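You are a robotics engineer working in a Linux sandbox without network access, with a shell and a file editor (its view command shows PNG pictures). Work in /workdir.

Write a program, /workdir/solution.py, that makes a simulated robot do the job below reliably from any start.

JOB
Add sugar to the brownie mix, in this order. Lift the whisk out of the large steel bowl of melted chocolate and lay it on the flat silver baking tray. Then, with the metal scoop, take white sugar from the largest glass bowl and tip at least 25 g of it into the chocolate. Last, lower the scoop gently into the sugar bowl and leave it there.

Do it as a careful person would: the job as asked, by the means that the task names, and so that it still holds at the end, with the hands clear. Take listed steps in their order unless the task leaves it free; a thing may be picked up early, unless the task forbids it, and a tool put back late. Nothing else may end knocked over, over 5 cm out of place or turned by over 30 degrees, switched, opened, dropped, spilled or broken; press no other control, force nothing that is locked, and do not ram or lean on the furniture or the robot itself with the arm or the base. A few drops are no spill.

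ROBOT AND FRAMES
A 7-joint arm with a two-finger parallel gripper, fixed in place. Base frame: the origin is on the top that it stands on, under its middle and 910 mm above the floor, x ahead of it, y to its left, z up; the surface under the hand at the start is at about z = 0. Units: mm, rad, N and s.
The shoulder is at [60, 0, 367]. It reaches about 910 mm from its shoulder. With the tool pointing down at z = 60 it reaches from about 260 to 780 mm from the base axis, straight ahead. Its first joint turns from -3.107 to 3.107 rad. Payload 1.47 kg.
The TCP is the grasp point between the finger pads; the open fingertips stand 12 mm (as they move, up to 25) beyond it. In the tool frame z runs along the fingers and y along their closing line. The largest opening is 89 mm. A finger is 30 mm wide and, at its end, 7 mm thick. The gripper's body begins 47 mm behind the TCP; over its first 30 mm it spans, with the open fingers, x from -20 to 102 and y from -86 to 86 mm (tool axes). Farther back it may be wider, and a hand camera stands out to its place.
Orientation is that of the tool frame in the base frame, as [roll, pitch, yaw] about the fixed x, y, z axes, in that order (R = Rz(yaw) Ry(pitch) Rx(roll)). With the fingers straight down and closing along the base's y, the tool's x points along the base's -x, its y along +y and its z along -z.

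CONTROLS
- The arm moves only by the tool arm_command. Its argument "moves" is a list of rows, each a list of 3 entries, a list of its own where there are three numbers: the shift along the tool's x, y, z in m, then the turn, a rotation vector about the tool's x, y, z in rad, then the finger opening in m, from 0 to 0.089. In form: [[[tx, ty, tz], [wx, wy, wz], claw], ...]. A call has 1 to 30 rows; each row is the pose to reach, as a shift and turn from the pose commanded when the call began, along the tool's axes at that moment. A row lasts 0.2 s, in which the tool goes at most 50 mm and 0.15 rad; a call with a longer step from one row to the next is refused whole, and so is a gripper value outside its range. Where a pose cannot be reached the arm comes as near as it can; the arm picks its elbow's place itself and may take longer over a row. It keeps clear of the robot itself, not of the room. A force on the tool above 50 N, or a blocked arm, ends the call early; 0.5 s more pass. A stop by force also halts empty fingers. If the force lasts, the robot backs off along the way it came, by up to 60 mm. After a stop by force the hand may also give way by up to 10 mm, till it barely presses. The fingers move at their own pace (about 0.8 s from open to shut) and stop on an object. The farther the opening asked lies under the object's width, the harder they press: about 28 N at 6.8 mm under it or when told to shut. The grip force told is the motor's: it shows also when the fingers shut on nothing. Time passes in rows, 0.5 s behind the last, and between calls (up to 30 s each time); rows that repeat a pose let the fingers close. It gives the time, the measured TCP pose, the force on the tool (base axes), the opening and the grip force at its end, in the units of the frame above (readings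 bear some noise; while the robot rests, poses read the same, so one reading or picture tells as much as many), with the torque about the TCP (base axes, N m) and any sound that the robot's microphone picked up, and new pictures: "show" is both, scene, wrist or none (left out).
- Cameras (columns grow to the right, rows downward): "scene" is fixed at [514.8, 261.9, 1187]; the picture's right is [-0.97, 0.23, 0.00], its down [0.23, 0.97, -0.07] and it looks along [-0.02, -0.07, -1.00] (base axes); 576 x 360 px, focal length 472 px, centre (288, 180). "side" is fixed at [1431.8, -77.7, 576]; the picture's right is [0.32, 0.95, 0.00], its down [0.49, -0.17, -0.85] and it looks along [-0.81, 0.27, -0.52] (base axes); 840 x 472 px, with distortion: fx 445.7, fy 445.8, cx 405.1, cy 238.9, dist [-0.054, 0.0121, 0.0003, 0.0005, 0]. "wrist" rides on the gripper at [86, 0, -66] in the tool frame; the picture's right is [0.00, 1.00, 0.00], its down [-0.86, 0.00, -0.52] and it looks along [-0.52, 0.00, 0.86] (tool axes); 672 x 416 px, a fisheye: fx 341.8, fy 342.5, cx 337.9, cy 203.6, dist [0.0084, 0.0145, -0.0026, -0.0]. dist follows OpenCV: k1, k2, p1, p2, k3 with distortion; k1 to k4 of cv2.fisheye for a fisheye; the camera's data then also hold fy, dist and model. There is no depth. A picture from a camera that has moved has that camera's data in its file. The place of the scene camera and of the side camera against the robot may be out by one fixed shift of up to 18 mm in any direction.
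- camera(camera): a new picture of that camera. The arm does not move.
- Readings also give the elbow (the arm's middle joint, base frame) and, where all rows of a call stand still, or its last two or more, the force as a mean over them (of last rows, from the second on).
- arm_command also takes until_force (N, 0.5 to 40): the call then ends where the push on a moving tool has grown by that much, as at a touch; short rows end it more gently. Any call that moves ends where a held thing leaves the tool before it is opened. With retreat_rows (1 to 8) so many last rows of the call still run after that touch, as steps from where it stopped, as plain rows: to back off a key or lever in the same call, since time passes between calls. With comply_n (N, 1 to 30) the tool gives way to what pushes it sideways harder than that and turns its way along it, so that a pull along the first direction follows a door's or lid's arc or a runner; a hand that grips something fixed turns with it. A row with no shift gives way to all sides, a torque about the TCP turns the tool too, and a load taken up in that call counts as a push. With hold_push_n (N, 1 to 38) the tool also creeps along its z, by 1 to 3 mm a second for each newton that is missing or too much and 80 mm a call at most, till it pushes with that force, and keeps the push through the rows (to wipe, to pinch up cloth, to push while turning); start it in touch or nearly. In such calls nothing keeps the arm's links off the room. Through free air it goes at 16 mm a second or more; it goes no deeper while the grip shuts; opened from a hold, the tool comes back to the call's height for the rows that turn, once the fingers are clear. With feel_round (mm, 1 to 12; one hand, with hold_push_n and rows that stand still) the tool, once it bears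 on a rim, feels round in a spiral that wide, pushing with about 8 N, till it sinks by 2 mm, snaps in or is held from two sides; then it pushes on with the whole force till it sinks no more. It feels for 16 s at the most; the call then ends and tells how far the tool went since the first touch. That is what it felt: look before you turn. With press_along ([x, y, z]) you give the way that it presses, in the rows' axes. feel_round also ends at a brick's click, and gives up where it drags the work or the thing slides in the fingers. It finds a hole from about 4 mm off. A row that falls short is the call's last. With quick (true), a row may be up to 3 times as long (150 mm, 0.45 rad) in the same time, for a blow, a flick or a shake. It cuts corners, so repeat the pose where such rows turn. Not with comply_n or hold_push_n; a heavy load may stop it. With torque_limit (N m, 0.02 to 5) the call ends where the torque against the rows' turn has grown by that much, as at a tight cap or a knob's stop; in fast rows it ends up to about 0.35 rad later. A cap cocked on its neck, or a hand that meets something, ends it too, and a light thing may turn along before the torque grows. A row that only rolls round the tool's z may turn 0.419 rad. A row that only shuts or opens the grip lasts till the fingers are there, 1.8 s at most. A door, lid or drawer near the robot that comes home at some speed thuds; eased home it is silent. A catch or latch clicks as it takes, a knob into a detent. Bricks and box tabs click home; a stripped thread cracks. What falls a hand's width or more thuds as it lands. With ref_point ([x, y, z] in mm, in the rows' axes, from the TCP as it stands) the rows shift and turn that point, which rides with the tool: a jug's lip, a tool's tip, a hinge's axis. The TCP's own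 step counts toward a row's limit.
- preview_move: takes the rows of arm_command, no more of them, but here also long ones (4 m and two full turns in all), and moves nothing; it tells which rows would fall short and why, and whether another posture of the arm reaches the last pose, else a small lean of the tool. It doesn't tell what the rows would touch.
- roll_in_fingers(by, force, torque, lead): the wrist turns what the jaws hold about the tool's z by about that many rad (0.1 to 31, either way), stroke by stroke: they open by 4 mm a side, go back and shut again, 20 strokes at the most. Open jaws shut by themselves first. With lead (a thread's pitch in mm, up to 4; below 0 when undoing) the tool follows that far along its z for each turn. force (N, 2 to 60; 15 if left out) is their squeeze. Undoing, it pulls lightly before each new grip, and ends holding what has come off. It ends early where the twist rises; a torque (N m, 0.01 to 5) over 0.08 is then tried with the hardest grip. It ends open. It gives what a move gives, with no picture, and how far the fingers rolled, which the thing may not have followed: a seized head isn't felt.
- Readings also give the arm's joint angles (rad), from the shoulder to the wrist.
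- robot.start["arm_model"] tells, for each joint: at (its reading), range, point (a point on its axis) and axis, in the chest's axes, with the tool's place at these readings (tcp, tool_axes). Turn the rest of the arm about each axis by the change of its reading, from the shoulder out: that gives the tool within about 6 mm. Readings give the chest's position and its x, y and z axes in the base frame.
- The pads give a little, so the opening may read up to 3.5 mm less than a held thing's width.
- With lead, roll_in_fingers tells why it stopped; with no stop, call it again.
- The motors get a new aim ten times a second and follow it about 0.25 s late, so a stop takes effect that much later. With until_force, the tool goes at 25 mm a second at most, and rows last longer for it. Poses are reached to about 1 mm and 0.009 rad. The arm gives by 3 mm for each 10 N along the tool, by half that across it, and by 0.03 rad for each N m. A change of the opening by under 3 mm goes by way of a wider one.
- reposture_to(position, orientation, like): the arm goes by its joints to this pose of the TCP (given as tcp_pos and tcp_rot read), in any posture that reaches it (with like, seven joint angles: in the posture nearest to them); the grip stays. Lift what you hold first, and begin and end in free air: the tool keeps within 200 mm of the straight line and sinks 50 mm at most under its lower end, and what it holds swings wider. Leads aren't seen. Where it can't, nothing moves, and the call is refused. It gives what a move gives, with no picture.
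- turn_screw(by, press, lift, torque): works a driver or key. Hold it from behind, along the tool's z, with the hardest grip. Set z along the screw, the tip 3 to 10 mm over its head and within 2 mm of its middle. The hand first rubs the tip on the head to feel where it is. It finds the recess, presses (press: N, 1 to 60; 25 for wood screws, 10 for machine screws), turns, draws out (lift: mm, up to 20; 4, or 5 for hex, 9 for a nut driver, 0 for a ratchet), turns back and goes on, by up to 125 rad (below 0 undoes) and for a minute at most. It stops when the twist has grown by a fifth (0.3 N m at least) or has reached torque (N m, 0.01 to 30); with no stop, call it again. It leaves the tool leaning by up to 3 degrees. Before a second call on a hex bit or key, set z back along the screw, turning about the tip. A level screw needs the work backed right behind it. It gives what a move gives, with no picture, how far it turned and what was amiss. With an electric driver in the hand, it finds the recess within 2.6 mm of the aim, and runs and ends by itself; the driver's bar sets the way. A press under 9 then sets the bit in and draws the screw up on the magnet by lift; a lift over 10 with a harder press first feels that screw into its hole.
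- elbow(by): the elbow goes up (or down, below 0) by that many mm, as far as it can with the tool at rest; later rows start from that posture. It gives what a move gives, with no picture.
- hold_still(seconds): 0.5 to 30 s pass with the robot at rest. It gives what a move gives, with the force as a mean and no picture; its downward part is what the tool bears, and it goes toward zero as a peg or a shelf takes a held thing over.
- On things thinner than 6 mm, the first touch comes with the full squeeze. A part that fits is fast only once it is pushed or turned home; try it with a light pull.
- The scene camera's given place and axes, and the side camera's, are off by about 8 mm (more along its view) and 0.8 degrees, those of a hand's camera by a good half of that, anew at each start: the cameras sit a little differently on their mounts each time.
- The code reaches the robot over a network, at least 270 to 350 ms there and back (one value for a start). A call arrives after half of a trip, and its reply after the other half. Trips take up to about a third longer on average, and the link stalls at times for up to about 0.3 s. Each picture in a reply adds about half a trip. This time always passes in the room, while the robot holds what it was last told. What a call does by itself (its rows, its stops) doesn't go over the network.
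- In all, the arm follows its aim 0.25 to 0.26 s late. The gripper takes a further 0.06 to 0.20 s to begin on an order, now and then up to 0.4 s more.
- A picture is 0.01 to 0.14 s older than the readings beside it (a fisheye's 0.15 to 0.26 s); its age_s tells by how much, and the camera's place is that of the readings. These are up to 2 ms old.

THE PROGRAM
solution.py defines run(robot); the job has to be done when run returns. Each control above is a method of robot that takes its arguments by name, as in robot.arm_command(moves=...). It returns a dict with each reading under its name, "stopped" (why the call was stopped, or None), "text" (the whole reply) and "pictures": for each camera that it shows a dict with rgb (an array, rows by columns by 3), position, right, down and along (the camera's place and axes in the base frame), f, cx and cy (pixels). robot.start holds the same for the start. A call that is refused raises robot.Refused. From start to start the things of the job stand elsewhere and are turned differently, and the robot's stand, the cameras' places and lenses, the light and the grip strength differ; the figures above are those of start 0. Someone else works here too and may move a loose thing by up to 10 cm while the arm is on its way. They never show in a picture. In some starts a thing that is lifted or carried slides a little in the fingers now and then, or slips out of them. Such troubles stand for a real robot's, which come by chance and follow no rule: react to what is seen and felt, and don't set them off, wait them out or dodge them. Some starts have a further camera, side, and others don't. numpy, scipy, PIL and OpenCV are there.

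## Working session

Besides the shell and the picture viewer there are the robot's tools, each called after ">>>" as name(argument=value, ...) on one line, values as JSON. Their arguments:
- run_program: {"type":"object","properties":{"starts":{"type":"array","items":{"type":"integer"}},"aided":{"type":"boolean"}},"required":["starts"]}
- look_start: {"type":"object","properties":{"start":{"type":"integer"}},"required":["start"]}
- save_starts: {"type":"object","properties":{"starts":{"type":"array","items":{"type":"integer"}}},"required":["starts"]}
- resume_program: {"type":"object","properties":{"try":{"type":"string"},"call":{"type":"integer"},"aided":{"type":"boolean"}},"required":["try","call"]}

Start 0 reads:
clock: 0.0
tcp_pos: [368.2, -56.7, 425.5]
tcp_rot: [-3.142, 0.0, 3.142]
wrist_force: [-0.6, -0.6, 0.6]
wrist_torque: [-0.02, 0.04, -0.03]
opening: 88.4
grasp_force: 0.1
joint angles: [1.171, -1.038, -0.778, 2.211, -0.663, 1.759, -2.581]
elbow: [1.5, -227.5, 548.8]
chest position: [-0.0, 0.1, 367.0]
chest axes: [[1.0, 0.0, 0.0], [0.0, 1.0, 0.0], [0.0, 0.0, 1.0]]
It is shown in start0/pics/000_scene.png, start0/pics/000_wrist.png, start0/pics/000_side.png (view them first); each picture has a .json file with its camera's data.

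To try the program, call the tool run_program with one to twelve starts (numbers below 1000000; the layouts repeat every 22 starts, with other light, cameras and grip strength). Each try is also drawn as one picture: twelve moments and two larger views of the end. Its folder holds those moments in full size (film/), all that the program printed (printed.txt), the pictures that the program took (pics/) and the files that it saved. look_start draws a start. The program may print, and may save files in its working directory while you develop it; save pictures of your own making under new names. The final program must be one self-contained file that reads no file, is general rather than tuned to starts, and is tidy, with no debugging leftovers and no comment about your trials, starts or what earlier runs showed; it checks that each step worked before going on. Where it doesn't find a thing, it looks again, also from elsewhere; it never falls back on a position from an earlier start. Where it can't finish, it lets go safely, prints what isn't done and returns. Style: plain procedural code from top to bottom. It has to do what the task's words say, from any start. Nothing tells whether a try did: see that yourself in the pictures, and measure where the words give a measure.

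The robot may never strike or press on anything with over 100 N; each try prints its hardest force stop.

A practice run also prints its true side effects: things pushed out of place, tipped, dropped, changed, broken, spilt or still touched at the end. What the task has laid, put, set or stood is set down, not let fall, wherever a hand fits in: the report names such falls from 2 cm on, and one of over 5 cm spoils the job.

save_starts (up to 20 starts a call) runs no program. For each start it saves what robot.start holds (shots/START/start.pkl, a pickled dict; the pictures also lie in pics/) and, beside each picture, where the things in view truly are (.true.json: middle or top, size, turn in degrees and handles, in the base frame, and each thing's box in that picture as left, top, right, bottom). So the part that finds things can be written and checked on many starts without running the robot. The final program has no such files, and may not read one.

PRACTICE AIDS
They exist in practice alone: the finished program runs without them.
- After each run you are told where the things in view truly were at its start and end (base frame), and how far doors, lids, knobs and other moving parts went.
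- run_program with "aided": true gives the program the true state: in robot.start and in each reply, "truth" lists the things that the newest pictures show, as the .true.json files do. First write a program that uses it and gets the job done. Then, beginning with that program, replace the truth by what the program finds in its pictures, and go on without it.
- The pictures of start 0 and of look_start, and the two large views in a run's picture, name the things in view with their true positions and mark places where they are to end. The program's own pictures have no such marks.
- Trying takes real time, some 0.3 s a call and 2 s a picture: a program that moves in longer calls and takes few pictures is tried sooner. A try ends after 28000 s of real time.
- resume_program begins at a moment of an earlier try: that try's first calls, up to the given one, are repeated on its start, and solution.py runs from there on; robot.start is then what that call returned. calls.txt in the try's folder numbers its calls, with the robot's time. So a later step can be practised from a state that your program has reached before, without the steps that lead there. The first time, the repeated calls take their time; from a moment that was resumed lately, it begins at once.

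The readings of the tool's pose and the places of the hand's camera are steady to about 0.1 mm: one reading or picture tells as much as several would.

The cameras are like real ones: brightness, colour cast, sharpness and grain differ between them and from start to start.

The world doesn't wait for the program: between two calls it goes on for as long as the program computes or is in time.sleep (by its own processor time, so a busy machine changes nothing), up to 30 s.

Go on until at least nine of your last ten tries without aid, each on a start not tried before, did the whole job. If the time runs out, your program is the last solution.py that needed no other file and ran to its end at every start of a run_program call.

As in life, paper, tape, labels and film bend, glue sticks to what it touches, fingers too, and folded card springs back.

```bash
cd /workdir; ls -laR . | head -50; cat start0/pics/*.json; nproc; free -g; python3 -c "import cv2, scipy, numpy, sys; print(cv2.__version__, scipy.__version__, numpy.__version__, sys.version)"
```

```text
.:
total 16
drwxr-xr-x  4 agent agent 4096 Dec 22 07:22 .
drwxr-xr-x 22 root  root  4096 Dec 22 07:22 ..
drwxr-xr-x  2 agent agent 4096 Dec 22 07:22 pics
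drwxr-xr-x  3 agent agent 4096 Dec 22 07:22 start0

./pics:
total 8
drwxr-xr-x 2 agent agent 4096 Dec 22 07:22 .
drwxr-xr-x 4 agent agent 4096 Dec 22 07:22 ..

./start0:
total 12
drwxr-xr-x 3 agent agent 4096 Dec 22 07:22 .
drwxr-xr-x 4 agent agent 4096 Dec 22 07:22 ..
drwxr-xr-x 2 agent agent 4096 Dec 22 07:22 pics

./start0/pics:
total 1232
drwxr-xr-x 2 agent agent   4096 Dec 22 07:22 .
drwxr-xr-x 3 agent agent   4096 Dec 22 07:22 ..
-rw-r--r-- 1 agent agent    196 Jan  1  1970 000_scene.json
-rw-r--r-- 1 agent agent 341130 Jan  1  1970 000_scene.png
-rw-r--r-- 1 agent agent    271 Jan  1  1970 000_side.json
-rw-r--r-- 1 agent agent 528389 Jan  1  1970 000_side.png
-rw-r--r-- 1 agent agent    263 Jan  1  1970 000_wrist.json
-rw-r--r-- 1 agent agent 363851 Jan  1  1970 000_wrist.png
{"position": [514.8, 261.9, 1187.0], "right": [-0.9738, 0.2273, 0.0], "down": [0.2268, 0.9714, -0.0707], "along": [-0.0161, -0.0689, -0.9975], "f": 472.5, "cx": 288.0, "cy": 180.0, "age_s": 0.062}{"position": [1431.8, -77.7, 576.0], "right": [0.3197, 0.9475, 0.0], "down": [0.4947, -0.167, -0.8529], "along": [-0.8081, 0.2727, -0.5222], "f": 445.7, "cx": 405.1, "cy": 238.9, "fy": 445.8, "dist": [-0.054, 0.0121, 0.0003, 0.0005, 0], "model": "radial", "age_s": 0.083}{"position": [282.4, -56.0, 492.3], "right": [-0.0001, 1.0, 0.0], "down": [0.8558, 0.0001, 0.5173], "along": [0.5173, 0.0001, -0.8558], "f": 341.8, "cx": 337.9, "cy": 203.6, "fy": 342.5, "dist": [0.0084, 0.0145, -0.0026, -0.0], "model": "fisheye", "age_s": 0.185}2
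               total        used        free      shared  buff/cache   available
Mem:               3           0           3           0           0           3
Swap:              0           0           0
4.12.0 1.16.1 2.3.5 3.13.15 (main, Aug  5 2026, 12:25:43) [GCC 15.3.0]
```

View /workdir/start0/pics/000_scene.png

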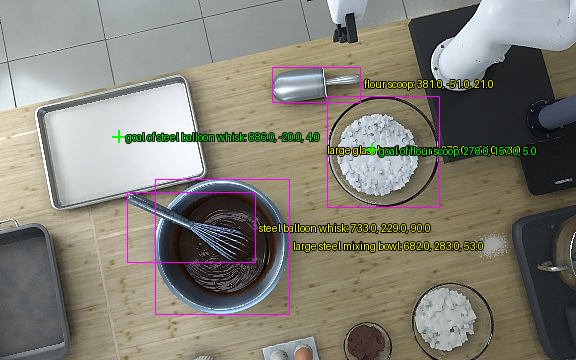

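View /workdir/start0/pics/000_wrist.png

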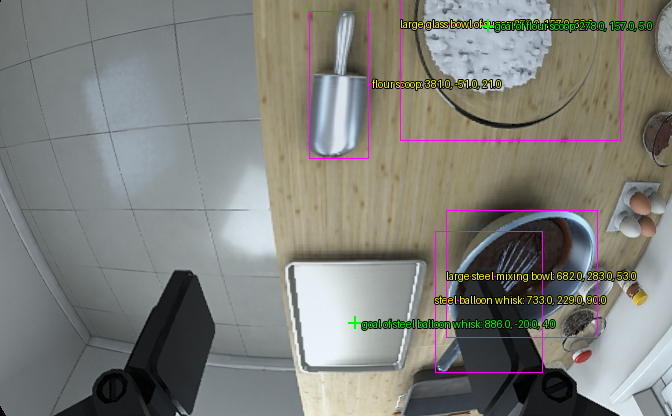

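View /workdir/start0/pics/000_side.png

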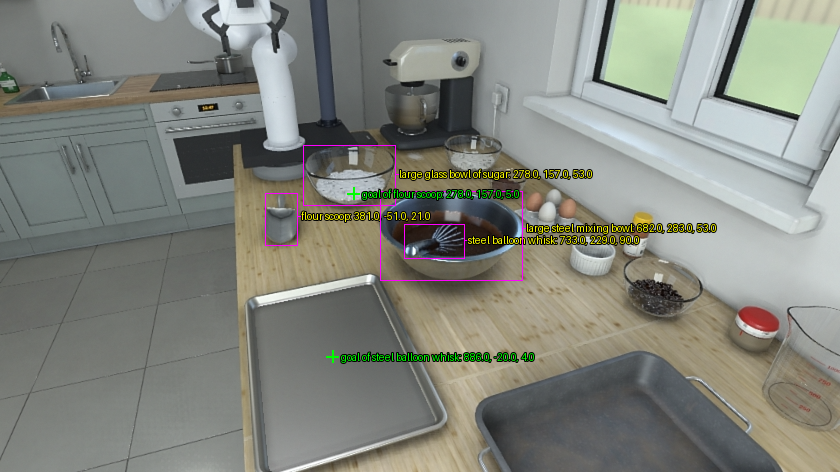

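>>> save_starts(starts=[0,1,2,3,4,5,6,7,8,9,10,11,12,13,14,15,16,17,18,19])

```text
shots/0: start.pkl, pics/000_scene.true.json, pics/000_wrist.true.json, pics/000_side.true.json
shots/1: start.pkl, pics/000_scene.true.json, pics/000_wrist.true.json, pics/000_side.true.json
shots/2: start.pkl, pics/000_scene.true.json, pics/000_wrist.true.json, pics/000_side.true.json
shots/3: start.pkl, pics/000_scene.true.json, pics/000_wrist.true.json, pics/000_side.true.json
shots/4: start.pkl, pics/000_scene.true.json, pics/000_wrist.true.json, pics/000_side.true.json
shots/5: start.pkl, pics/000_scene.true.json, pics/000_wrist.true.json, pics/000_side.true.json
shots/6: start.pkl, pics/000_scene.true.json, pics/000_wrist.true.json, pics/000_side.true.json
shots/7: start.pkl, pics/000_scene.true.json, pics/000_wrist.true.json, pics/000_side.true.json
shots/8: start.pkl, pics/000_scene.true.json, pics/000_wrist.true.json, pics/000_side.true.json
shots/9: start.pkl, pics/000_scene.true.json, pics/000_wrist.true.json, pics/000_side.true.json
shots/10: start.pkl, pics/000_scene.true.json, pics/000_wrist.true.json, pics/000_side.true.json
shots/11: start.pkl, pics/000_scene.true.json, pics/000_wrist.true.json, pics/000_side.true.json
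shots/12: start.pkl, pics/000_scene.true.json, pics/000_wrist.true.json, pics/000_side.true.json
shots/13: start.pkl, pics/000_scene.true.json, pics/000_wrist.true.json, pics/000_side.true.json
shots/14: start.pkl, pics/000_scene.true.json, pics/000_wrist.true.json, pics/000_side.true.json
shots/15: start.pkl, pics/000_scene.true.json, pics/000_wrist.true.json, pics/000_side.true.json
shots/16: start.pkl, pics/000_scene.true.json, pics/000_wrist.true.json, pics/000_side.true.json
shots/17: start.pkl, pics/000_scene.true.json, pics/000_wrist.true.json, pics/000_side.true.json
shots/18: start.pkl, pics/000_scene.true.json, pics/000_wrist.true.json, pics/000_side.true.json
shots/19: start.pkl, pics/000_scene.true.json, pics/000_wrist.true.json, pics/000_side.true.json
```

```bash
cd /workdir; ls shots shots/0 shots/0/pics; cat shots/0/pics/*.true.json; python3 -c "
import pickle
d=pickle.load(open('shots/0/start.pkl','rb'))
for k,v in d.items():
    if k=='pictures':
        for kk,vv in v.items(): print(kk,{a:(b if a!='rgb' else b.shape) for a,b in vv.items()})
    else: print(k,v)
"
```

```text
shots:
0
1
10
11
12
13
14
15
16
17
18
19
2
3
4
5
6
7
8
9

shots/0:
pics
start.pkl

shots/0/pics:
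000_scene.json
000_scene.png
000_scene.true.json
000_side.json
000_side.png
000_side.true.json
000_wrist.json
000_wrist.png
000_wrist.true.json
{"time_s": 0.0, "things": [{"name": "steel balloon whisk", "centre": [733.0, 229.0, 90.0], "size": [325.0, 70.0, 69.0], "yaw": 140.0, "tilt": 26, "foot_top_z": [-15.0, 194.0], "box": [127, 192, 255, 262]}, {"name": "baking sheet", "top": [886.0, -20.0, 4.0], "size": [355.0, 235.0], "yaw": 0.0}, {"name": "flour scoop", "centre": [381.0, -51.0, 21.0], "size": [219.0, 75.0, 41.0], "yaw": 174.0, "tilt": 0, "foot_top_z": [0.0, 41.0], "handles": [[316.0, -46.0, 25.0]], "box": [272, 67, 360, 102]}, {"name": "large glass bowl of sugar", "centre": [278.0, 157.0, 53.0], "size": [255.0, 255.0, 106.0], "yaw": 95.0, "tilt": 0, "foot_top_z": [0.0, 106.0], "box": [327, 96, 439, 207]}, {"name": "large steel mixing bowl", "centre": [682.0, 283.0, 53.0], "size": [301.0, 301.0, 106.0], "yaw": 0.0, "tilt": 0, "foot_top_z": [0.0, 106.0], "box": [155, 179, 289, 314]}, {"name": "sugar bowl", "top": [278.0, 157.0, 5.0], "size": [108.0, 108.0], "yaw": 95.0}]}{"time_s": 0.0, "things": [{"name": "steel balloon whisk", "centre": [733.0, 229.0, 90.0], "size": [325.0, 70.0, 69.0], "yaw": 140.0, "tilt": 26, "foot_top_z": [-15.0, 194.0], "box": [404, 224, 464, 258]}, {"name": "baking sheet", "top": [886.0, -20.0, 4.0], "size": [355.0, 235.0], "yaw": 0.0}, {"name": "flour scoop", "centre": [381.0, -51.0, 21.0], "size": [219.0, 75.0, 41.0], "yaw": 174.0, "tilt": 0, "foot_top_z": [0.0, 41.0], "handles": [[316.0, -46.0, 25.0]], "box": [265, 193, 297, 245]}, {"name": "large glass bowl of sugar", "centre": [278.0, 157.0, 53.0], "size": [255.0, 255.0, 106.0], "yaw": 95.0, "tilt": 0, "foot_top_z": [0.0, 106.0], "box": [303, 145, 395, 205]}, {"name": "large steel mixing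 bowl", "centre": [682.0, 283.0, 53.0], "size": [301.0, 301.0, 106.0], "yaw": 0.0, "tilt": 0, "foot_top_z": [0.0, 106.0], "box": [380, 191, 522, 280]}, {"name": "sugar bowl", "top": [278.0, 157.0, 5.0], "size": [108.0, 108.0], "yaw": 95.0}]}{"time_s": 0.0, "things": [{"name": "steel balloon whisk", "centre": [733.0, 229.0, 90.0], "size": [325.0, 70.0, 69.0], "yaw": 140.0, "tilt": 26, "foot_top_z": [-15.0, 194.0], "box": [435, 231, 542, 372]}, {"name": "baking sheet", "top": [886.0, -20.0, 4.0], "size": [355.0, 235.0], "yaw": 0.0}, {"name": "flour scoop", "centre": [381.0, -51.0, 21.0], "size": [219.0, 75.0, 41.0], "yaw": 174.0, "tilt": 0, "foot_top_z": [0.0, 41.0], "handles": [[316.0, -46.0, 25.0]], "box": [309, 11, 368, 158]}, {"name": "large glass bowl of sugar", "centre": [278.0, 157.0, 53.0], "size": [255.0, 255.0, 106.0], "yaw": 95.0, "tilt": 0, "foot_top_z": [0.0, 106.0], "box": [400, -96, 620, 140]}, {"name": "large steel mixing bowl", "centre": [682.0, 283.0, 53.0], "size": [301.0, 301.0, 106.0], "yaw": 0.0, "tilt": 0, "foot_top_z": [0.0, 106.0], "box": [446, 210, 597, 337]}, {"name": "sugar bowl", "top": [278.0, 157.0, 5.0], "size": [108.0, 108.0], "yaw": 95.0}]}stopped None
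text clock: 0.0
tcp_pos: [368.2, -56.7, 425.5]
tcp_rot: [-3.142, 0.0, 3.142]
wrist_force: [-0.6, -0.6, 0.6]
wrist_torque: [-0.02, 0.04, -0.03]
opening: 88.4
grasp_force: 0.1
joint angles: [1.171, -1.038, -0.778, 2.211, -0.663, 1.759, -2.581]
elbow: [1.5, -227.5, 548.8]
chest position: [-0.0, 0.1, 367.0]
chest axes: [[1.0, 0.0, 0.0], [0.0, 1.0, 0.0], [0.0, 0.0, 1.0]]
clock 0.0
tcp_pos [368.2, -56.7, 425.5]
tcp_rot [-3.142, 0.0, 3.142]
wrist_force [-0.6, -0.6, 0.6]
wrist_torque [-0.02, 0.04, -0.03]
opening 88.4
grasp_force 0.1
joint angles [1.171, -1.038, -0.778, 2.211, -0.663, 1.759, -2.581]
elbow [1.5, -227.5, 548.8]
chest position [-0.0, 0.1, 367.0]
chest axes [[1.0, 0.0, 0.0], [0.0, 1.0, 0.0], [0.0, 0.0, 1.0]]
scene {'position': array([ 514.8,  261.9, 1187. ]), 'right': array([-0.9738,  0.2273,  0.    ]), 'down': array([ 0.2268,  0.9714, -0.0707]), 'along': array([-0.0161, -0.0689, -0.9975]), 'f': 472.5, 'cx': 288.0, 'cy': 180.0, 'age_s': 0.062, 'rgb': (360, 576, 3)}
wrist {'position': array([282.4, -56. , 492.3]), 'right': array([-1.e-04,  1.e+00,  0.e+00]), 'down': array([8.558e-01, 1.000e-04, 5.173e-01]), 'along': array([ 5.173e-01,  1.000e-04, -8.558e-01]), 'f': 341.8, 'cx': 337.9, 'cy': 203.6, 'fy': 342.5, 'dist': array([ 0.0084,  0.0145, -0.0026, -0.    ]), 'model': 'fisheye', 'age_s': 0.185, 'rgb': (416, 672, 3)}
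side {'position': array([1431.8,  -77.7,  576. ]), 'right': array([0.3197, 0.9475, 0.    ]), 'down': array([ 0.4947, -0.167 , -0.8529]), 'along': array([-0.8081,  0.2727, -0.5222]), 'f': 445.7, 'cx': 405.1, 'cy': 238.9, 'fy': 445.8, 'dist': array([-0.054 ,  0.0121,  0.0003,  0.0005,  0.    ]), 'model': 'radial', 'age_s': 0.083, 'rgb': (472, 840, 3)}
arm_model {'at': [1.17146, -1.03795, -0.77894, 2.21133, -0.66375, 1.75982, -2.58082], 'range': [[-3.05433, 3.05433], [-2.02458, 2.05949], [-3.05433, 3.05433], [-0.05236, 3.15905], [-3.05433, 3.05433], [-1.65806, 3.10669], [-3.05433, 3.05433]], 'point': [[60.0, 0.0, 0.0], [60.0, 0.0, 0.0], [-38.1, -232.5, 148.9], [3.2, -229.4, 181.1], [303.8, -97.0, 305.4], [303.8, -97.0, 305.4], [368.2, -56.6, 208.4]], 'axis': [[0.0, 0.0, 1.0], [-0.9213, 0.3888, 0.0], [-0.3349, -0.7936, 0.508], [-0.5169, 0.6055, 0.6051], [0.8318, 0.5223, 0.1879], [-0.5318, 0.8469, 0.0], [0.0, 0.0, -1.0]], 'slides': [False, False, False, False, False, False, False], 'tcp': [368.2, -56.6, 58.6], 'tool_axes': [[-1.0, 0.0, 0.0], [0.0, 1.0, 0.0], [0.0, 0.0, -1.0]]}
```

```bash
cd /workdir; cat > lst.py <<'E'
import json,pickle,glob,sys,os
import numpy as np
for s in sorted(map(int,os.listdir('shots'))):
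    d=pickle.load(open(f'shots/{s}/start.pkl','rb'))
    t={}
    for f in glob.glob(f'shots/{s}/pics/*.true.json'):
        for th in json.load(open(f))['things']: t[th['name']]=th
    print('---',s,d['tcp_pos'],d['tcp_rot'],list(d['pictures']), d['pictures']['scene']['position'], d['pictures']['scene']['f'], d['pictures']['scene']['rgb'].shape)
    for n,th in t.items():
        print('   ',n[:22].ljust(22),th.get('centre',th.get('top')),th['size'],th['yaw'],th.get('tilt'),th.get('foot_top_z'),th.get('handles',''))
E
python3 lst.py
python3 - <<'E'
from PIL import Image
for k in range(2):
    M=Image.new('RGB',(576*3,360*4))
    for i in range(10):
        s=k*10+i
        M.paste(Image.open(f'/workdir/shots/{s}/pics/000_scene.png'),((i%3)*576,(i//3)*360))
    M.save(f'/workdir/pics/m{k}.png')
E
```

```text
--- 0 [368.2, -56.7, 425.5] [-3.142, 0.0, 3.142] ['scene', 'wrist', 'side'] [ 514.8  261.9 1187. ] 472.5 (360, 576, 3)
    steel balloon whisk    [733.0, 229.0, 90.0] [325.0, 70.0, 69.0] 140.0 26 [-15.0, 194.0] 
    baking sheet           [886.0, -20.0, 4.0] [355.0, 235.0] 0.0 None None 
    flour scoop            [381.0, -51.0, 21.0] [219.0, 75.0, 41.0] 174.0 0 [0.0, 41.0] [[316.0, -46.0, 25.0]]
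    large glass bowl of su [278.0, 157.0, 53.0] [255.0, 255.0, 106.0] 95.0 0 [0.0, 106.0] 
    large steel mixing bow [682.0, 283.0, 53.0] [301.0, 301.0, 106.0] 0.0 0 [0.0, 106.0] 
    sugar bowl             [278.0, 157.0, 5.0] [108.0, 108.0] 95.0 None None 
--- 1 [371.9, 383.2, 400.3] [-3.142, 0.0, -3.142] ['scene', 'wrist', 'side'] [ 679.    35.5 1109.7] 391.9 (360, 576, 3)
    steel balloon whisk    [650.0, 279.0, 90.0] [325.0, 70.0, 69.0] 140.0 26 [-15.0, 194.0] 
    baking sheet           [804.0, 30.0, 4.0] [355.0, 235.0] 0.0 None None 
    flour scoop            [471.0, -27.0, 21.0] [219.0, 75.0, 41.0] 37.0 0 [0.0, 41.0] [[522.0, 14.0, 25.0]]
    large glass bowl of su [271.0, 246.0, 53.0] [255.0, 255.0, 106.0] -89.0 0 [0.0, 106.0] 
    large steel mixing bow [599.0, 333.0, 53.0] [301.0, 301.0, 106.0] 0.0 0 [0.0, 106.0] 
    sugar bowl             [271.0, 246.0, 5.0] [108.0, 108.0] -89.0 None None 
--- 2 [238.9, 306.9, 378.0] [3.142, 0.0, 3.141] ['scene', 'wrist', 'side'] [ 596.3  154.5 1103.5] 324.1 (360, 576, 3)
    steel balloon whisk    [643.0, 279.0, 90.0] [325.0, 70.0, 69.0] 140.0 26 [-15.0, 194.0] 
    baking sheet           [797.0, 30.0, 4.0] [355.0, 235.0] 0.0 None None 
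    flour scoop            [432.0, -20.0, 21.0] [219.0, 75.0, 41.0] 5.0 0 [0.0, 41.0] [[497.0, -13.0, 25.0]]
    large glass bowl of su [297.0, 230.0, 53.0] [255.0, 255.0, 106.0] 0.0 0 [0.0, 106.0] 
    large steel mixing bow [592.0, 333.0, 53.0] [301.0, 301.0, 106.0] 0.0 0 [0.0, 106.0] 
    sugar bowl             [297.0, 230.0, 5.0] [108.0, 108.0] 0.0 None None 
--- 3 [352.0, 174.0, 388.3] [3.141, 0.0, -3.141] ['scene', 'wrist', 'side'] [ 794.2   48.2 1076.8] 355.3 (360, 576, 3)
    steel balloon whisk    [702.0, 279.0, 90.0] [325.0, 70.0, 69.0] 140.0 26 [-15.0, 194.0] 
    baking sheet           [855.0, 30.0, 4.0] [355.0, 235.0] 0.0 None None 
    flour scoop            [396.0, 7.0, 21.0] [219.0, 75.0, 41.0] 159.0 0 [0.0, 41.0] [[334.0, 29.0, 25.0]]
    large glass bowl of su [355.0, 230.0, 53.0] [255.0, 255.0, 106.0] 0.0 0 [0.0, 106.0] 
    large steel mixing bow [651.0, 333.0, 53.0] [301.0, 301.0, 106.0] 0.0 0 [0.0, 106.0] 
    sugar bowl             [355.0, 230.0, 5.0] [108.0, 108.0] 0.0 None None 
--- 4 [445.2, -127.2, 341.0] [-3.141, 0.0, 3.142] ['scene', 'wrist', 'side'] [ 858.   182.1 1069.5] 284.4 (360, 576, 3)
    steel balloon whisk    [696.0, 251.0, 90.0] [325.0, 70.0, 69.0] 140.0 26 [-15.0, 194.0] 
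    baking sheet           [850.0, 2.0, 4.0] [355.0, 235.0] 0.0 None None 
    flour scoop            [428.0, -21.0, 21.0] [219.0, 75.0, 41.0] 0.0 0 [0.0, 41.0] [[493.0, -19.0, 25.0]]
    large glass bowl of su [288.0, 235.0, 53.0] [255.0, 255.0, 106.0] 84.0 0 [0.0, 106.0] 
    large steel mixing bow [645.0, 305.0, 53.0] [301.0, 301.0, 106.0] 0.0 0 [0.0, 106.0] 
    sugar bowl             [288.0, 235.0, 5.0] [108.0, 108.0] 84.0 None None 
--- 5 [390.3, 32.4, 403.4] [3.141, 0.0, 3.141] ['scene', 'wrist', 'side'] [ 897.8  106.2 1084.7] 288.6 (360, 576, 3)
    steel balloon whisk    [696.0, 230.0, 90.0] [325.0, 70.0, 69.0] 140.0 26 [-15.0, 194.0] 
    baking sheet           [850.0, -19.0, 4.0] [355.0, 235.0] 0.0 None None 
    flour scoop            [400.0, -2.0, 21.0] [219.0, 75.0, 41.0] -1.0 0 [0.0, 41.0] [[465.0, -2.0, 25.0]]
    large glass bowl of su [284.0, 262.0, 53.0] [255.0, 255.0, 106.0] 65.0 0 [0.0, 106.0] 
    large steel mixing bow [645.0, 284.0, 53.0] [301.0, 301.0, 106.0] 0.0 0 [0.0, 106.0] 
    sugar bowl             [284.0, 262.0, 5.0] [108.0, 108.0] 65.0 None None 
--- 6 [391.7, -1.8, 389.0] [-3.141, 0.0, -3.142] ['scene', 'wrist', 'side'] [ 631.9  191.  1134.1] 282.8 (360, 576, 3)
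    steel balloon whisk    [696.0, 302.0, 90.0] [325.0, 70.0, 69.0] 140.0 26 [-15.0, 194.0] 
    baking sheet           [850.0, 53.0, 4.0] [355.0, 235.0] 0.0 None None 
    flour scoop            [449.0, 62.0, 21.0] [219.0, 75.0, 41.0] 27.0 0 [0.0, 41.0] [[506.0, 93.0, 25.0]]
    large glass bowl of su [292.0, 325.0, 53.0] [255.0, 255.0, 106.0] 8.0 0 [0.0, 106.0] 
    large steel mixing bow [645.0, 356.0, 53.0] [301.0, 301.0, 106.0] 0.0 0 [0.0, 106.0] 
    sugar bowl             [292.0, 325.0, 5.0] [108.0, 108.0] 8.0 None None 
--- 7 [379.5, 96.8, 426.1] [3.141, 0.0, -3.141] ['scene', 'wrist', 'side'] [ 795.2  179.  1128.4] 304.5 (360, 576, 3)
    steel balloon whisk    [721.0, 279.0, 90.0] [325.0, 70.0, 69.0] 140.0 26 [-15.0, 194.0] 
    baking sheet           [874.0, 30.0, 4.0] [355.0, 235.0] 0.0 None None 
    flour scoop            [500.0, -50.0, 21.0] [219.0, 75.0, 41.0] 179.0 0 [0.0, 41.0] [[435.0, -50.0, 25.0]]
    large glass bowl of su [353.0, 220.0, 53.0] [255.0, 255.0, 106.0] 176.0 0 [0.0, 106.0] 
    large steel mixing bow [670.0, 333.0, 53.0] [301.0, 301.0, 106.0] 0.0 0 [0.0, 106.0] 
    sugar bowl             [353.0, 220.0, 5.0] [108.0, 108.0] 176.0 None None 
--- 8 [466.4, 255.0, 359.1] [-3.142, 0.0, 3.141] ['scene', 'wrist', 'side'] [ 788.4 -134.5 1065.7] 403.9 (360, 576, 3)
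    steel balloon whisk    [734.0, 229.0, 90.0] [325.0, 70.0, 69.0] 140.0 26 [-15.0, 194.0] 
    baking sheet           [888.0, -20.0, 4.0] [355.0, 235.0] 0.0 None None 
    flour scoop            [435.0, -99.0, 21.0] [219.0, 75.0, 41.0] -158.0 0 [0.0, 41.0] [[375.0, -125.0, 25.0]]
    large glass bowl of su [320.0, 206.0, 53.0] [255.0, 255.0, 106.0] 21.0 0 [0.0, 106.0] 
    large steel mixing bow [683.0, 283.0, 53.0] [301.0, 301.0, 106.0] 0.0 0 [0.0, 106.0] 
    sugar bowl             [320.0, 206.0, 5.0] [108.0, 108.0] 21.0 None None 
--- 9 [449.8, 287.7, 336.8] [-3.141, 0.0, -3.141] ['scene', 'wrist', 'side'] [ 761.7   -5.5 1094.5] 354.5 (360, 576, 3)
    steel balloon whisk    [718.0, 229.0, 90.0] [325.0, 70.0, 69.0] 140.0 26 [-15.0, 194.0] 
    baking sheet           [871.0, -20.0, 4.0] [355.0, 235.0] 0.0 None None 
    flour scoop            [415.0, -20.0, 21.0] [219.0, 75.0, 41.0] -11.0 0 [0.0, 41.0] [[480.0, -31.0, 25.0]]
    large glass bowl of su [301.0, 244.0, 53.0] [255.0, 255.0, 106.0] 66.0 0 [0.0, 106.0] 
    large steel mixing bow [667.0, 283.0, 53.0] [301.0, 301.0, 106.0] 0.0 0 [0.0, 106.0] 
    sugar bowl             [301.0, 244.0, 5.0] [108.0, 108.0] 66.0 None None 
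    small glass bowl of co [396.0, 585.0, 28.0] [112.0, 112.0, 56.0] 0.0 0 [0.0, 56.0] 
    egg                    [610.0, 581.0, 39.0] [43.0, 43.0, 57.0] -1.0 10 [7.0, 72.0] 
--- 10 [203.4, 413.8, 331.3] [3.141, 0.0, -3.141] ['scene', 'wrist', 'side'] [ 647.   203.8 1117.2] 285.6 (360, 576, 3)
    steel balloon whisk    [696.0, 248.0, 90.0] [325.0, 70.0, 69.0] 140.0 26 [-15.0, 194.0] 
    baking sheet           [850.0, -1.0, 4.0] [355.0, 235.0] 0.0 None None 
    flour scoop            [403.0, 70.0, 21.0] [219.0, 75.0, 41.0] -177.0 0 [0.0, 41.0] [[338.0, 65.0, 25.0]]
    large glass bowl of su [288.0, 269.0, 53.0] [255.0, 255.0, 106.0] 90.0 0 [0.0, 106.0] 
    large steel mixing bow [645.0, 302.0, 53.0] [301.0, 301.0, 106.0] 0.0 0 [0.0, 106.0] 
    sugar bowl             [288.0, 269.0, 5.0] [108.0, 108.0] 90.0 None None 
    glass bowl of flour    [180.0, 589.0, 43.0] [183.0, 183.0, 86.0] 0.0 0 [0.0, 86.0] Traceback (most recent call last):
  File "/workdir/lst.py", line 10, in <module>
    print('   ',n[:22].ljust(22),th.get('centre',th.get('top')),th['size'],th['yaw'],th.get('tilt'),th.get('foot_top_z'),th.get('handles',''))
                                                                ~~^^^^^^^^
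KeyError: 'size'
```

View /workdir/pics/m0.png

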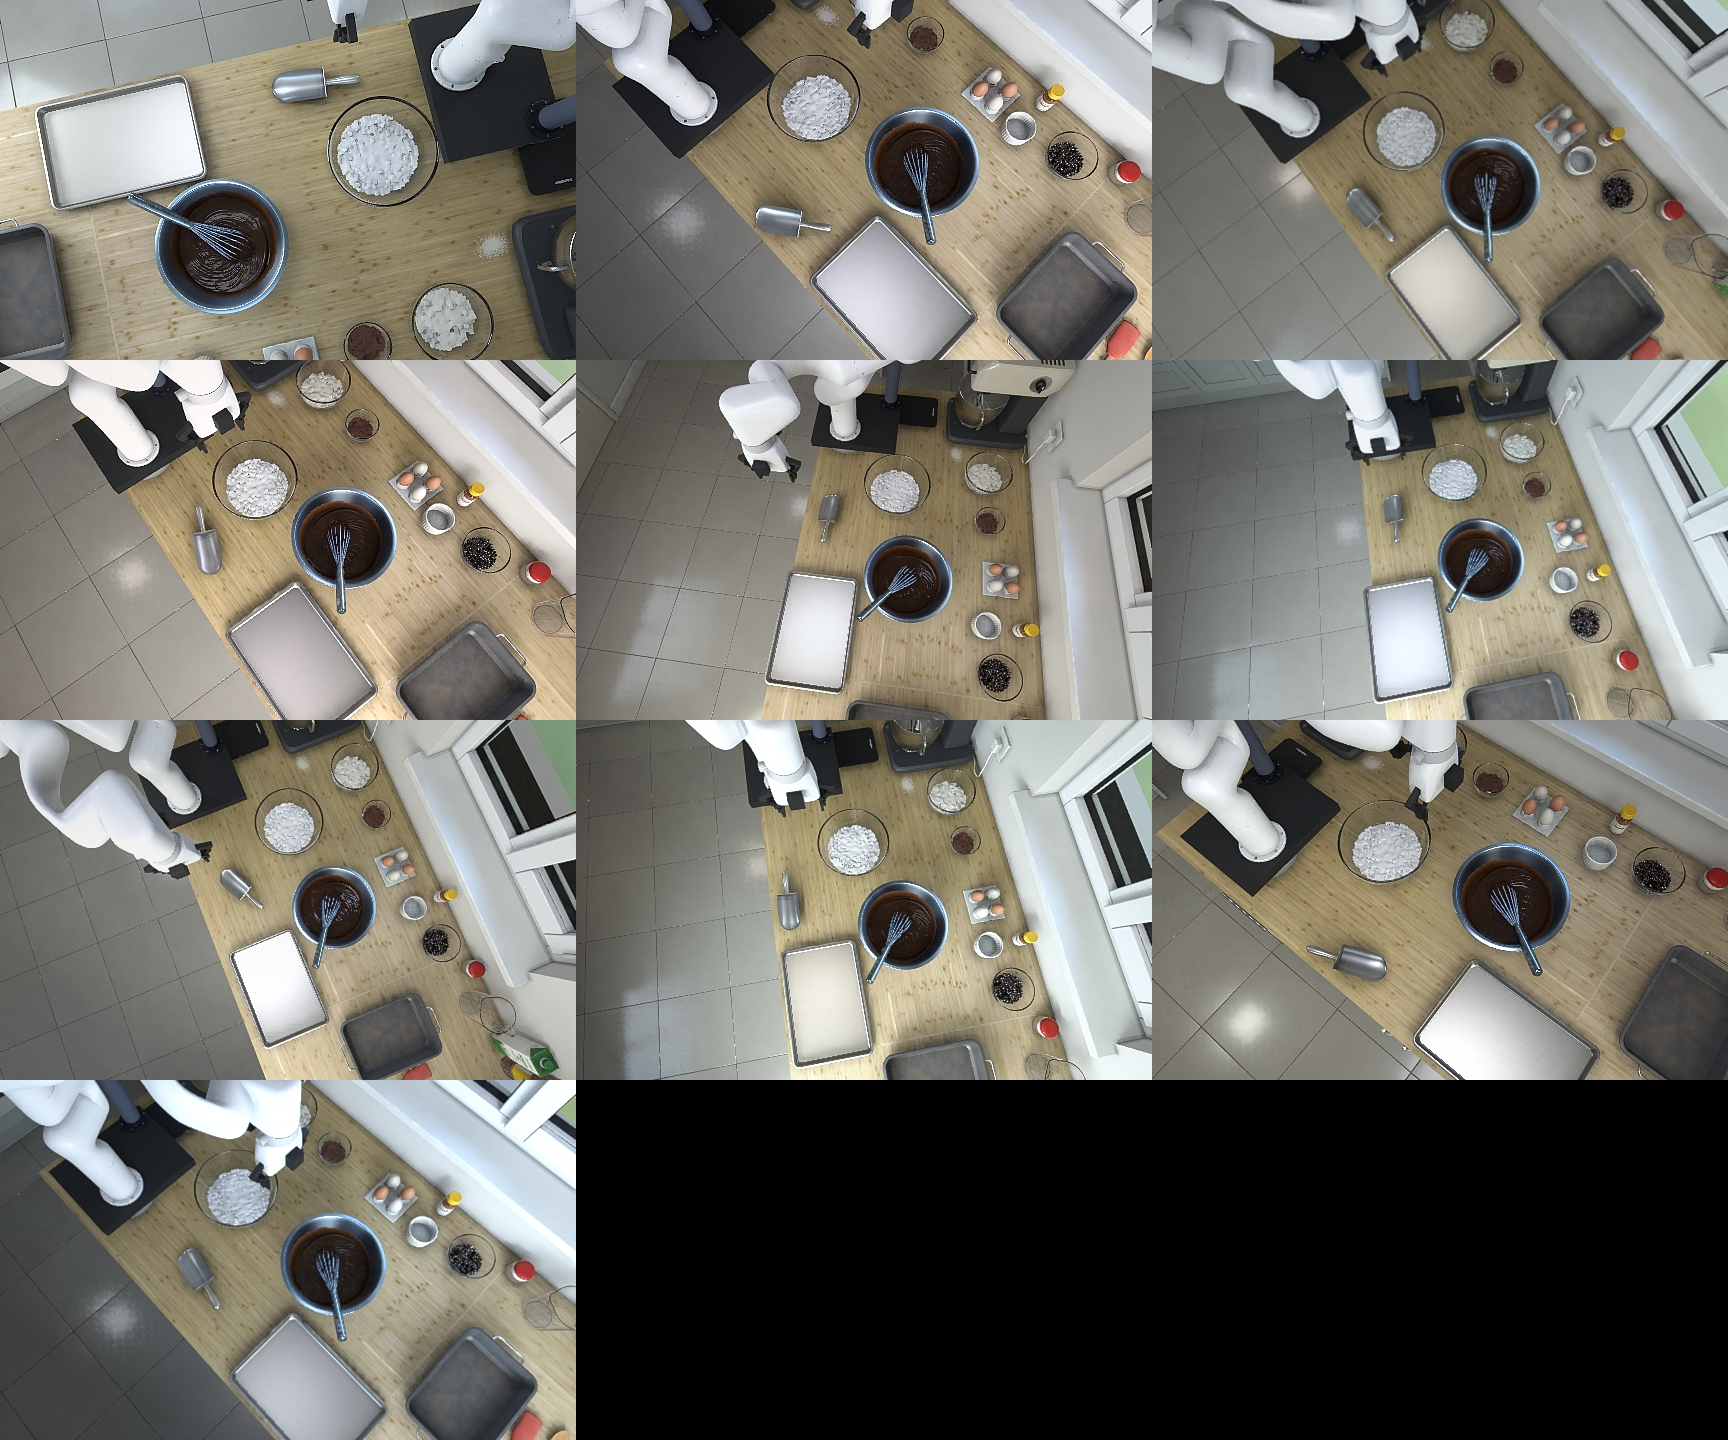

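View /workdir/pics/m1.png

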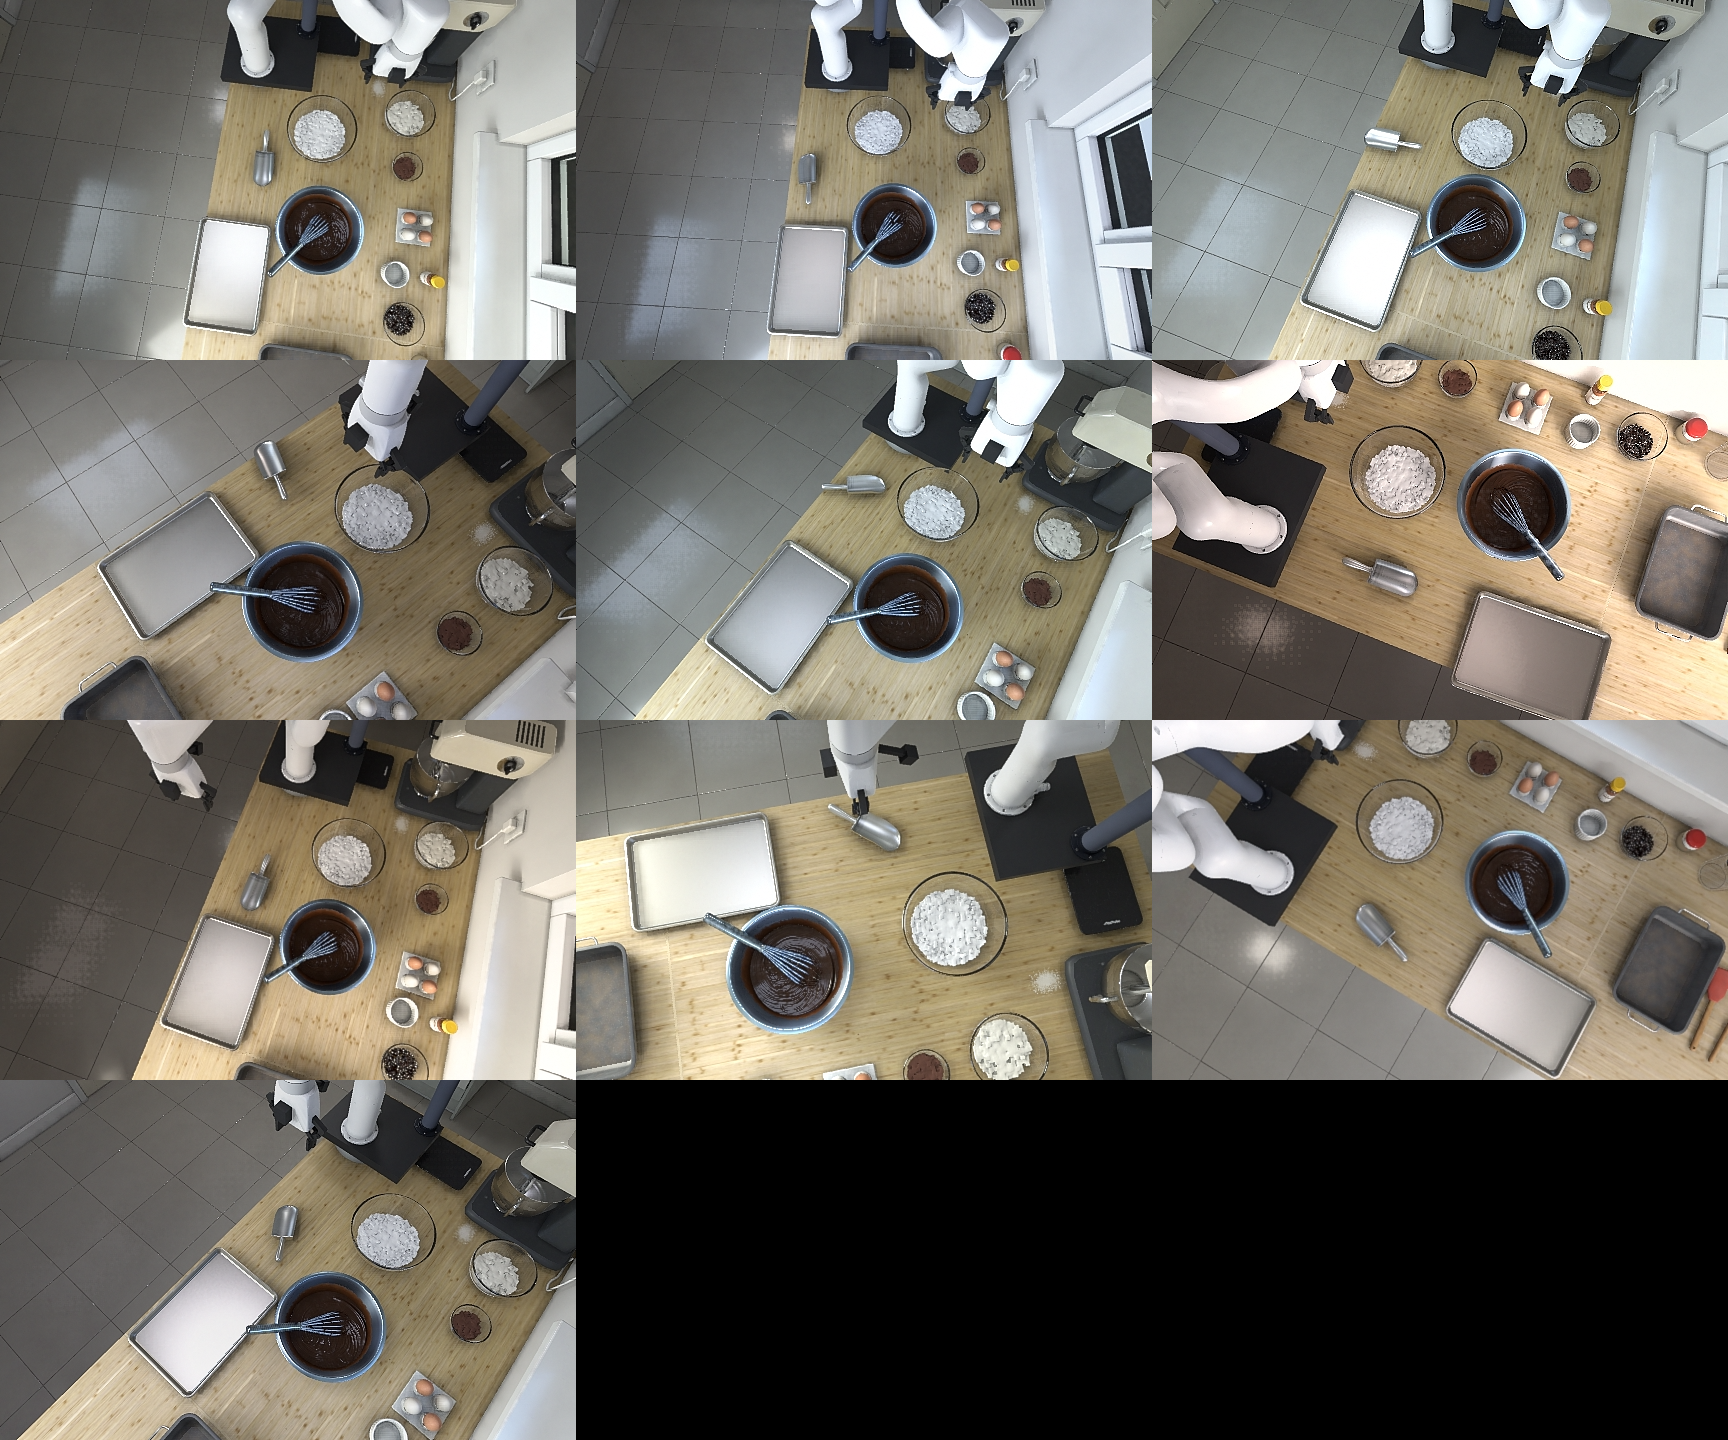

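```bash
cd /workdir; cat > lst.py <<'E'
import json,pickle,glob,sys,os
import numpy as np
names=set()
for s in sorted(map(int,os.listdir('shots'))):
    if len(sys.argv)>1 and s<int(sys.argv[1]): continue
    d=pickle.load(open(f'shots/{s}/start.pkl','rb'))
    t={}
    for f in glob.glob(f'shots/{s}/pics/*.true.json'):
        for th in json.load(open(f))['things']: t[th['name']]=th
    g=lambda n,k: t.get(n,{}).get(k)
    I=lambda v: [int(a) for a in v[:2]] if v else None
    print(s,I(d['tcp_pos']),len(d['pictures']),'wh',I(g('steel balloon whisk','centre')),g('steel balloon whisk','yaw'),'tray',I(g('baking sheet','top')),g('baking sheet','yaw'),'steel',I(g('large steel mixing bowl','centre')),'sugar',I(g('large glass bowl of sugar','centre')),'scoop',I(g('flour scoop','centre')),g('flour scoop','yaw'))
    for n in t:
        if n not in names and s>0: print('    ',t[n])
        names.add(n)
E
python3 lst.py
```

```text
0 [368, -56] 3 wh [733, 229] 140.0 tray [886, -20] 0.0 steel [682, 283] sugar [278, 157] scoop [381, -51] 174.0
1 [371, 383] 3 wh [650, 279] 140.0 tray [804, 30] 0.0 steel [599, 333] sugar [271, 246] scoop [471, -27] 37.0
2 [238, 306] 3 wh [643, 279] 140.0 tray [797, 30] 0.0 steel [592, 333] sugar [297, 230] scoop [432, -20] 5.0
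3 [352, 174] 3 wh [702, 279] 140.0 tray [855, 30] 0.0 steel [651, 333] sugar [355, 230] scoop [396, 7] 159.0
4 [445, -127] 3 wh [696, 251] 140.0 tray [850, 2] 0.0 steel [645, 305] sugar [288, 235] scoop [428, -21] 0.0
5 [390, 32] 3 wh [696, 230] 140.0 tray [850, -19] 0.0 steel [645, 284] sugar [284, 262] scoop [400, -2] -1.0
6 [391, -1] 3 wh [696, 302] 140.0 tray [850, 53] 0.0 steel [645, 356] sugar [292, 325] scoop [449, 62] 27.0
7 [379, 96] 3 wh [721, 279] 140.0 tray [874, 30] 0.0 steel [670, 333] sugar [353, 220] scoop [500, -50] 179.0
8 [466, 255] 3 wh [734, 229] 140.0 tray [888, -20] 0.0 steel [683, 283] sugar [320, 206] scoop [435, -99] -158.0
9 [449, 287] 3 wh [718, 229] 140.0 tray [871, -20] 0.0 steel [667, 283] sugar [301, 244] scoop [415, -20] -11.0
     {'name': 'small glass bowl of cocoa', 'centre': [396.0, 585.0, 28.0], 'size': [112.0, 112.0, 56.0], 'yaw': 0.0, 'tilt': 0, 'foot_top_z': [0.0, 56.0], 'box': [318, 52, 352, 85]}
     {'name': 'egg', 'centre': [610.0, 581.0, 39.0], 'size': [43.0, 43.0, 57.0], 'yaw': -1.0, 'tilt': 10, 'foot_top_z': [7.0, 72.0], 'box': [374, 105, 388, 120]}
10 [203, 413] 3 wh [696, 248] 140.0 tray [850, -1] 0.0 steel [645, 302] sugar [288, 269] scoop [403, 70] -177.0
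     {'name': 'glass bowl of flour', 'centre': [180.0, 589.0, 43.0], 'size': [183.0, 183.0, 86.0], 'yaw': 0.0, 'tilt': 0, 'foot_top_z': [0.0, 86.0], 'box': [385, 90, 436, 138]}
     {'name': 'stand mixer speed dial', 'centre': [-47.0, 690.0, 288.0], 'handles': [[-49.0, 690.0, 288.0]], 'moves': 'turns', 'axis': [-1.0, 0.0, 0.0], 'pivot': [-58.0, 690.0, 288.0], 'now': 0.0, 'shut_open': [0.0, 120.0], 'box': [470, 16, 482, 30]}
     {'name': 'stand mixer head', 'centre': [-120.0, 616.0, 286.0], 'handles': [[-120.0, 439.0, 288.0]], 'moves': 'turns', 'axis': [-1.0, 0.0, 0.0], 'pivot': [-120.0, 740.0, 232.0], 'now': -0.0, 'shut_open': [0.0, 50.0], 'box': [441, 0, 517, 32]}
     {'name': 'stand mixer beater', 'centre': [-120.0, 535.0, 131.0], 'moves': 'turns', 'axis': [0.0, 0.0, 1.0], 'pivot': [-120.0, 535.0, 188.0], 'now': 0.0, 'shut_open': [0.0, 180.0]}
     {'name': 'mixer bowl', 'centre': [-102.0, 535.0, 116.0], 'size': [237.0, 200.0, 150.0], 'yaw': 0.0, 'tilt': 0, 'foot_top_z': [41.0, 191.0], 'handles': [[10.0, 535.0, 141.0]], 'box': [381, 28, 441, 48]}
     {'name': 'stand mixer plug', 'centre': [65.0, 788.0, 180.0], 'size': [36.0, 40.0, 43.0], 'yaw': 0.0, 'tilt': 90, 'foot_top_z': [160.0, 200.0], 'box': [472, 70, 487, 85]}
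11 [372, 382] 3 wh [746, 200] 140.0 tray [900, -49] 0.0 steel [695, 254] sugar [310, 184] scoop [520, -92] 8.0
12 [339, 394] 3 wh [723, 279] 140.0 tray [876, 30] 0.0 steel [672, 333] sugar [373, 289] scoop [476, -29] 96.0
13 [343, 158] 3 wh [643, 229] 140.0 tray [797, -20] 0.0 steel [592, 283] sugar [274, 215] scoop [419, -87] 74.0
14 [280, 314] 3 wh [648, 279] 140.0 tray [802, 30] 0.0 steel [597, 333] sugar [272, 243] scoop [331, -36] -52.0
15 [198, 310] 3 wh [696, 245] 140.0 tray [845, -66] 2.0 steel [645, 299] sugar [329, 269] scoop [373, 3] -179.0
16 [443, -182] 3 wh [705, 229] 140.0 tray [858, -20] 0.0 steel [654, 283] sugar [328, 263] scoop [500, -9] 179.0
17 [461, 40] 3 wh [729, 279] 140.0 tray [883, 30] 0.0 steel [678, 333] sugar [272, 302] scoop [434, -14] -39.0
18 [143, 358] 3 wh [729, 279] 140.0 tray [882, 30] 0.0 steel [678, 333] sugar [297, 315] scoop [413, 6] -17.0
     {'name': 'kitchen scale tare button', 'centre': [-95.0, 194.0, 19.0], 'handles': [[-95.0, 194.0, 21.0]], 'moves': 'slides', 'axis': [0.0, 0.0, -1.0], 'now': -0.0, 'shut_open': [0.0, 2.0]}
     {'name': 'kitchen scale', 'centre': [-150.0, 280.0, 9.0], 'size': [170.0, 220.0, 18.0], 'yaw': 0.0, 'tilt': 0, 'foot_top_z': [0.0, 18.0], 'box': [92, 22, 163, 77]}
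19 [400, -4] 3 wh [704, 279] 140.0 tray [858, 30] 0.0 steel [653, 333] sugar [307, 304] scoop [495, 28] 31.0
```

>>> save_starts(starts=[20,21,22,23,24,25,26,27,28,29,30,31,32,33,34,35,36,37,38,39])

```text
shots/20: start.pkl, pics/000_scene.true.json, pics/000_wrist.true.json, pics/000_side.true.json
shots/21: start.pkl, pics/000_scene.true.json, pics/000_wrist.true.json, pics/000_side.true.json
shots/22: start.pkl, pics/000_scene.true.json, pics/000_wrist.true.json, pics/000_side.true.json
shots/23: start.pkl, pics/000_scene.true.json, pics/000_wrist.true.json, pics/000_side.true.json
shots/24: start.pkl, pics/000_scene.true.json, pics/000_wrist.true.json, pics/000_side.true.json
shots/25: start.pkl, pics/000_scene.true.json, pics/000_wrist.true.json, pics/000_side.true.json
shots/26: start.pkl, pics/000_scene.true.json, pics/000_wrist.true.json, pics/000_side.true.json
shots/27: start.pkl, pics/000_scene.true.json, pics/000_wrist.true.json, pics/000_side.true.json
shots/28: start.pkl, pics/000_scene.true.json, pics/000_wrist.true.json, pics/000_side.true.json
shots/29: start.pkl, pics/000_scene.true.json, pics/000_wrist.true.json, pics/000_side.true.json
shots/30: start.pkl, pics/000_scene.true.json, pics/000_wrist.true.json, pics/000_side.true.json
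shots/31: start.pkl, pics/000_scene.true.json, pics/000_wrist.true.json, pics/000_side.true.json
shots/32: start.pkl, pics/000_scene.true.json, pics/000_wrist.true.json, pics/000_side.true.json
shots/33: start.pkl, pics/000_scene.true.json, pics/000_wrist.true.json, pics/000_side.true.json
shots/34: start.pkl, pics/000_scene.true.json, pics/000_wrist.true.json, pics/000_side.true.json
shots/35: start.pkl, pics/000_scene.true.json, pics/000_wrist.true.json, pics/000_side.true.json
shots/36: start.pkl, pics/000_scene.true.json, pics/000_wrist.true.json, pics/000_side.true.json
shots/37: start.pkl, pics/000_scene.true.json, pics/000_wrist.true.json, pics/000_side.true.json
shots/38: start.pkl, pics/000_scene.true.json, pics/000_wrist.true.json, pics/000_side.true.json
shots/39: start.pkl, pics/000_scene.true.json, pics/000_wrist.true.json, pics/000_side.true.json
```

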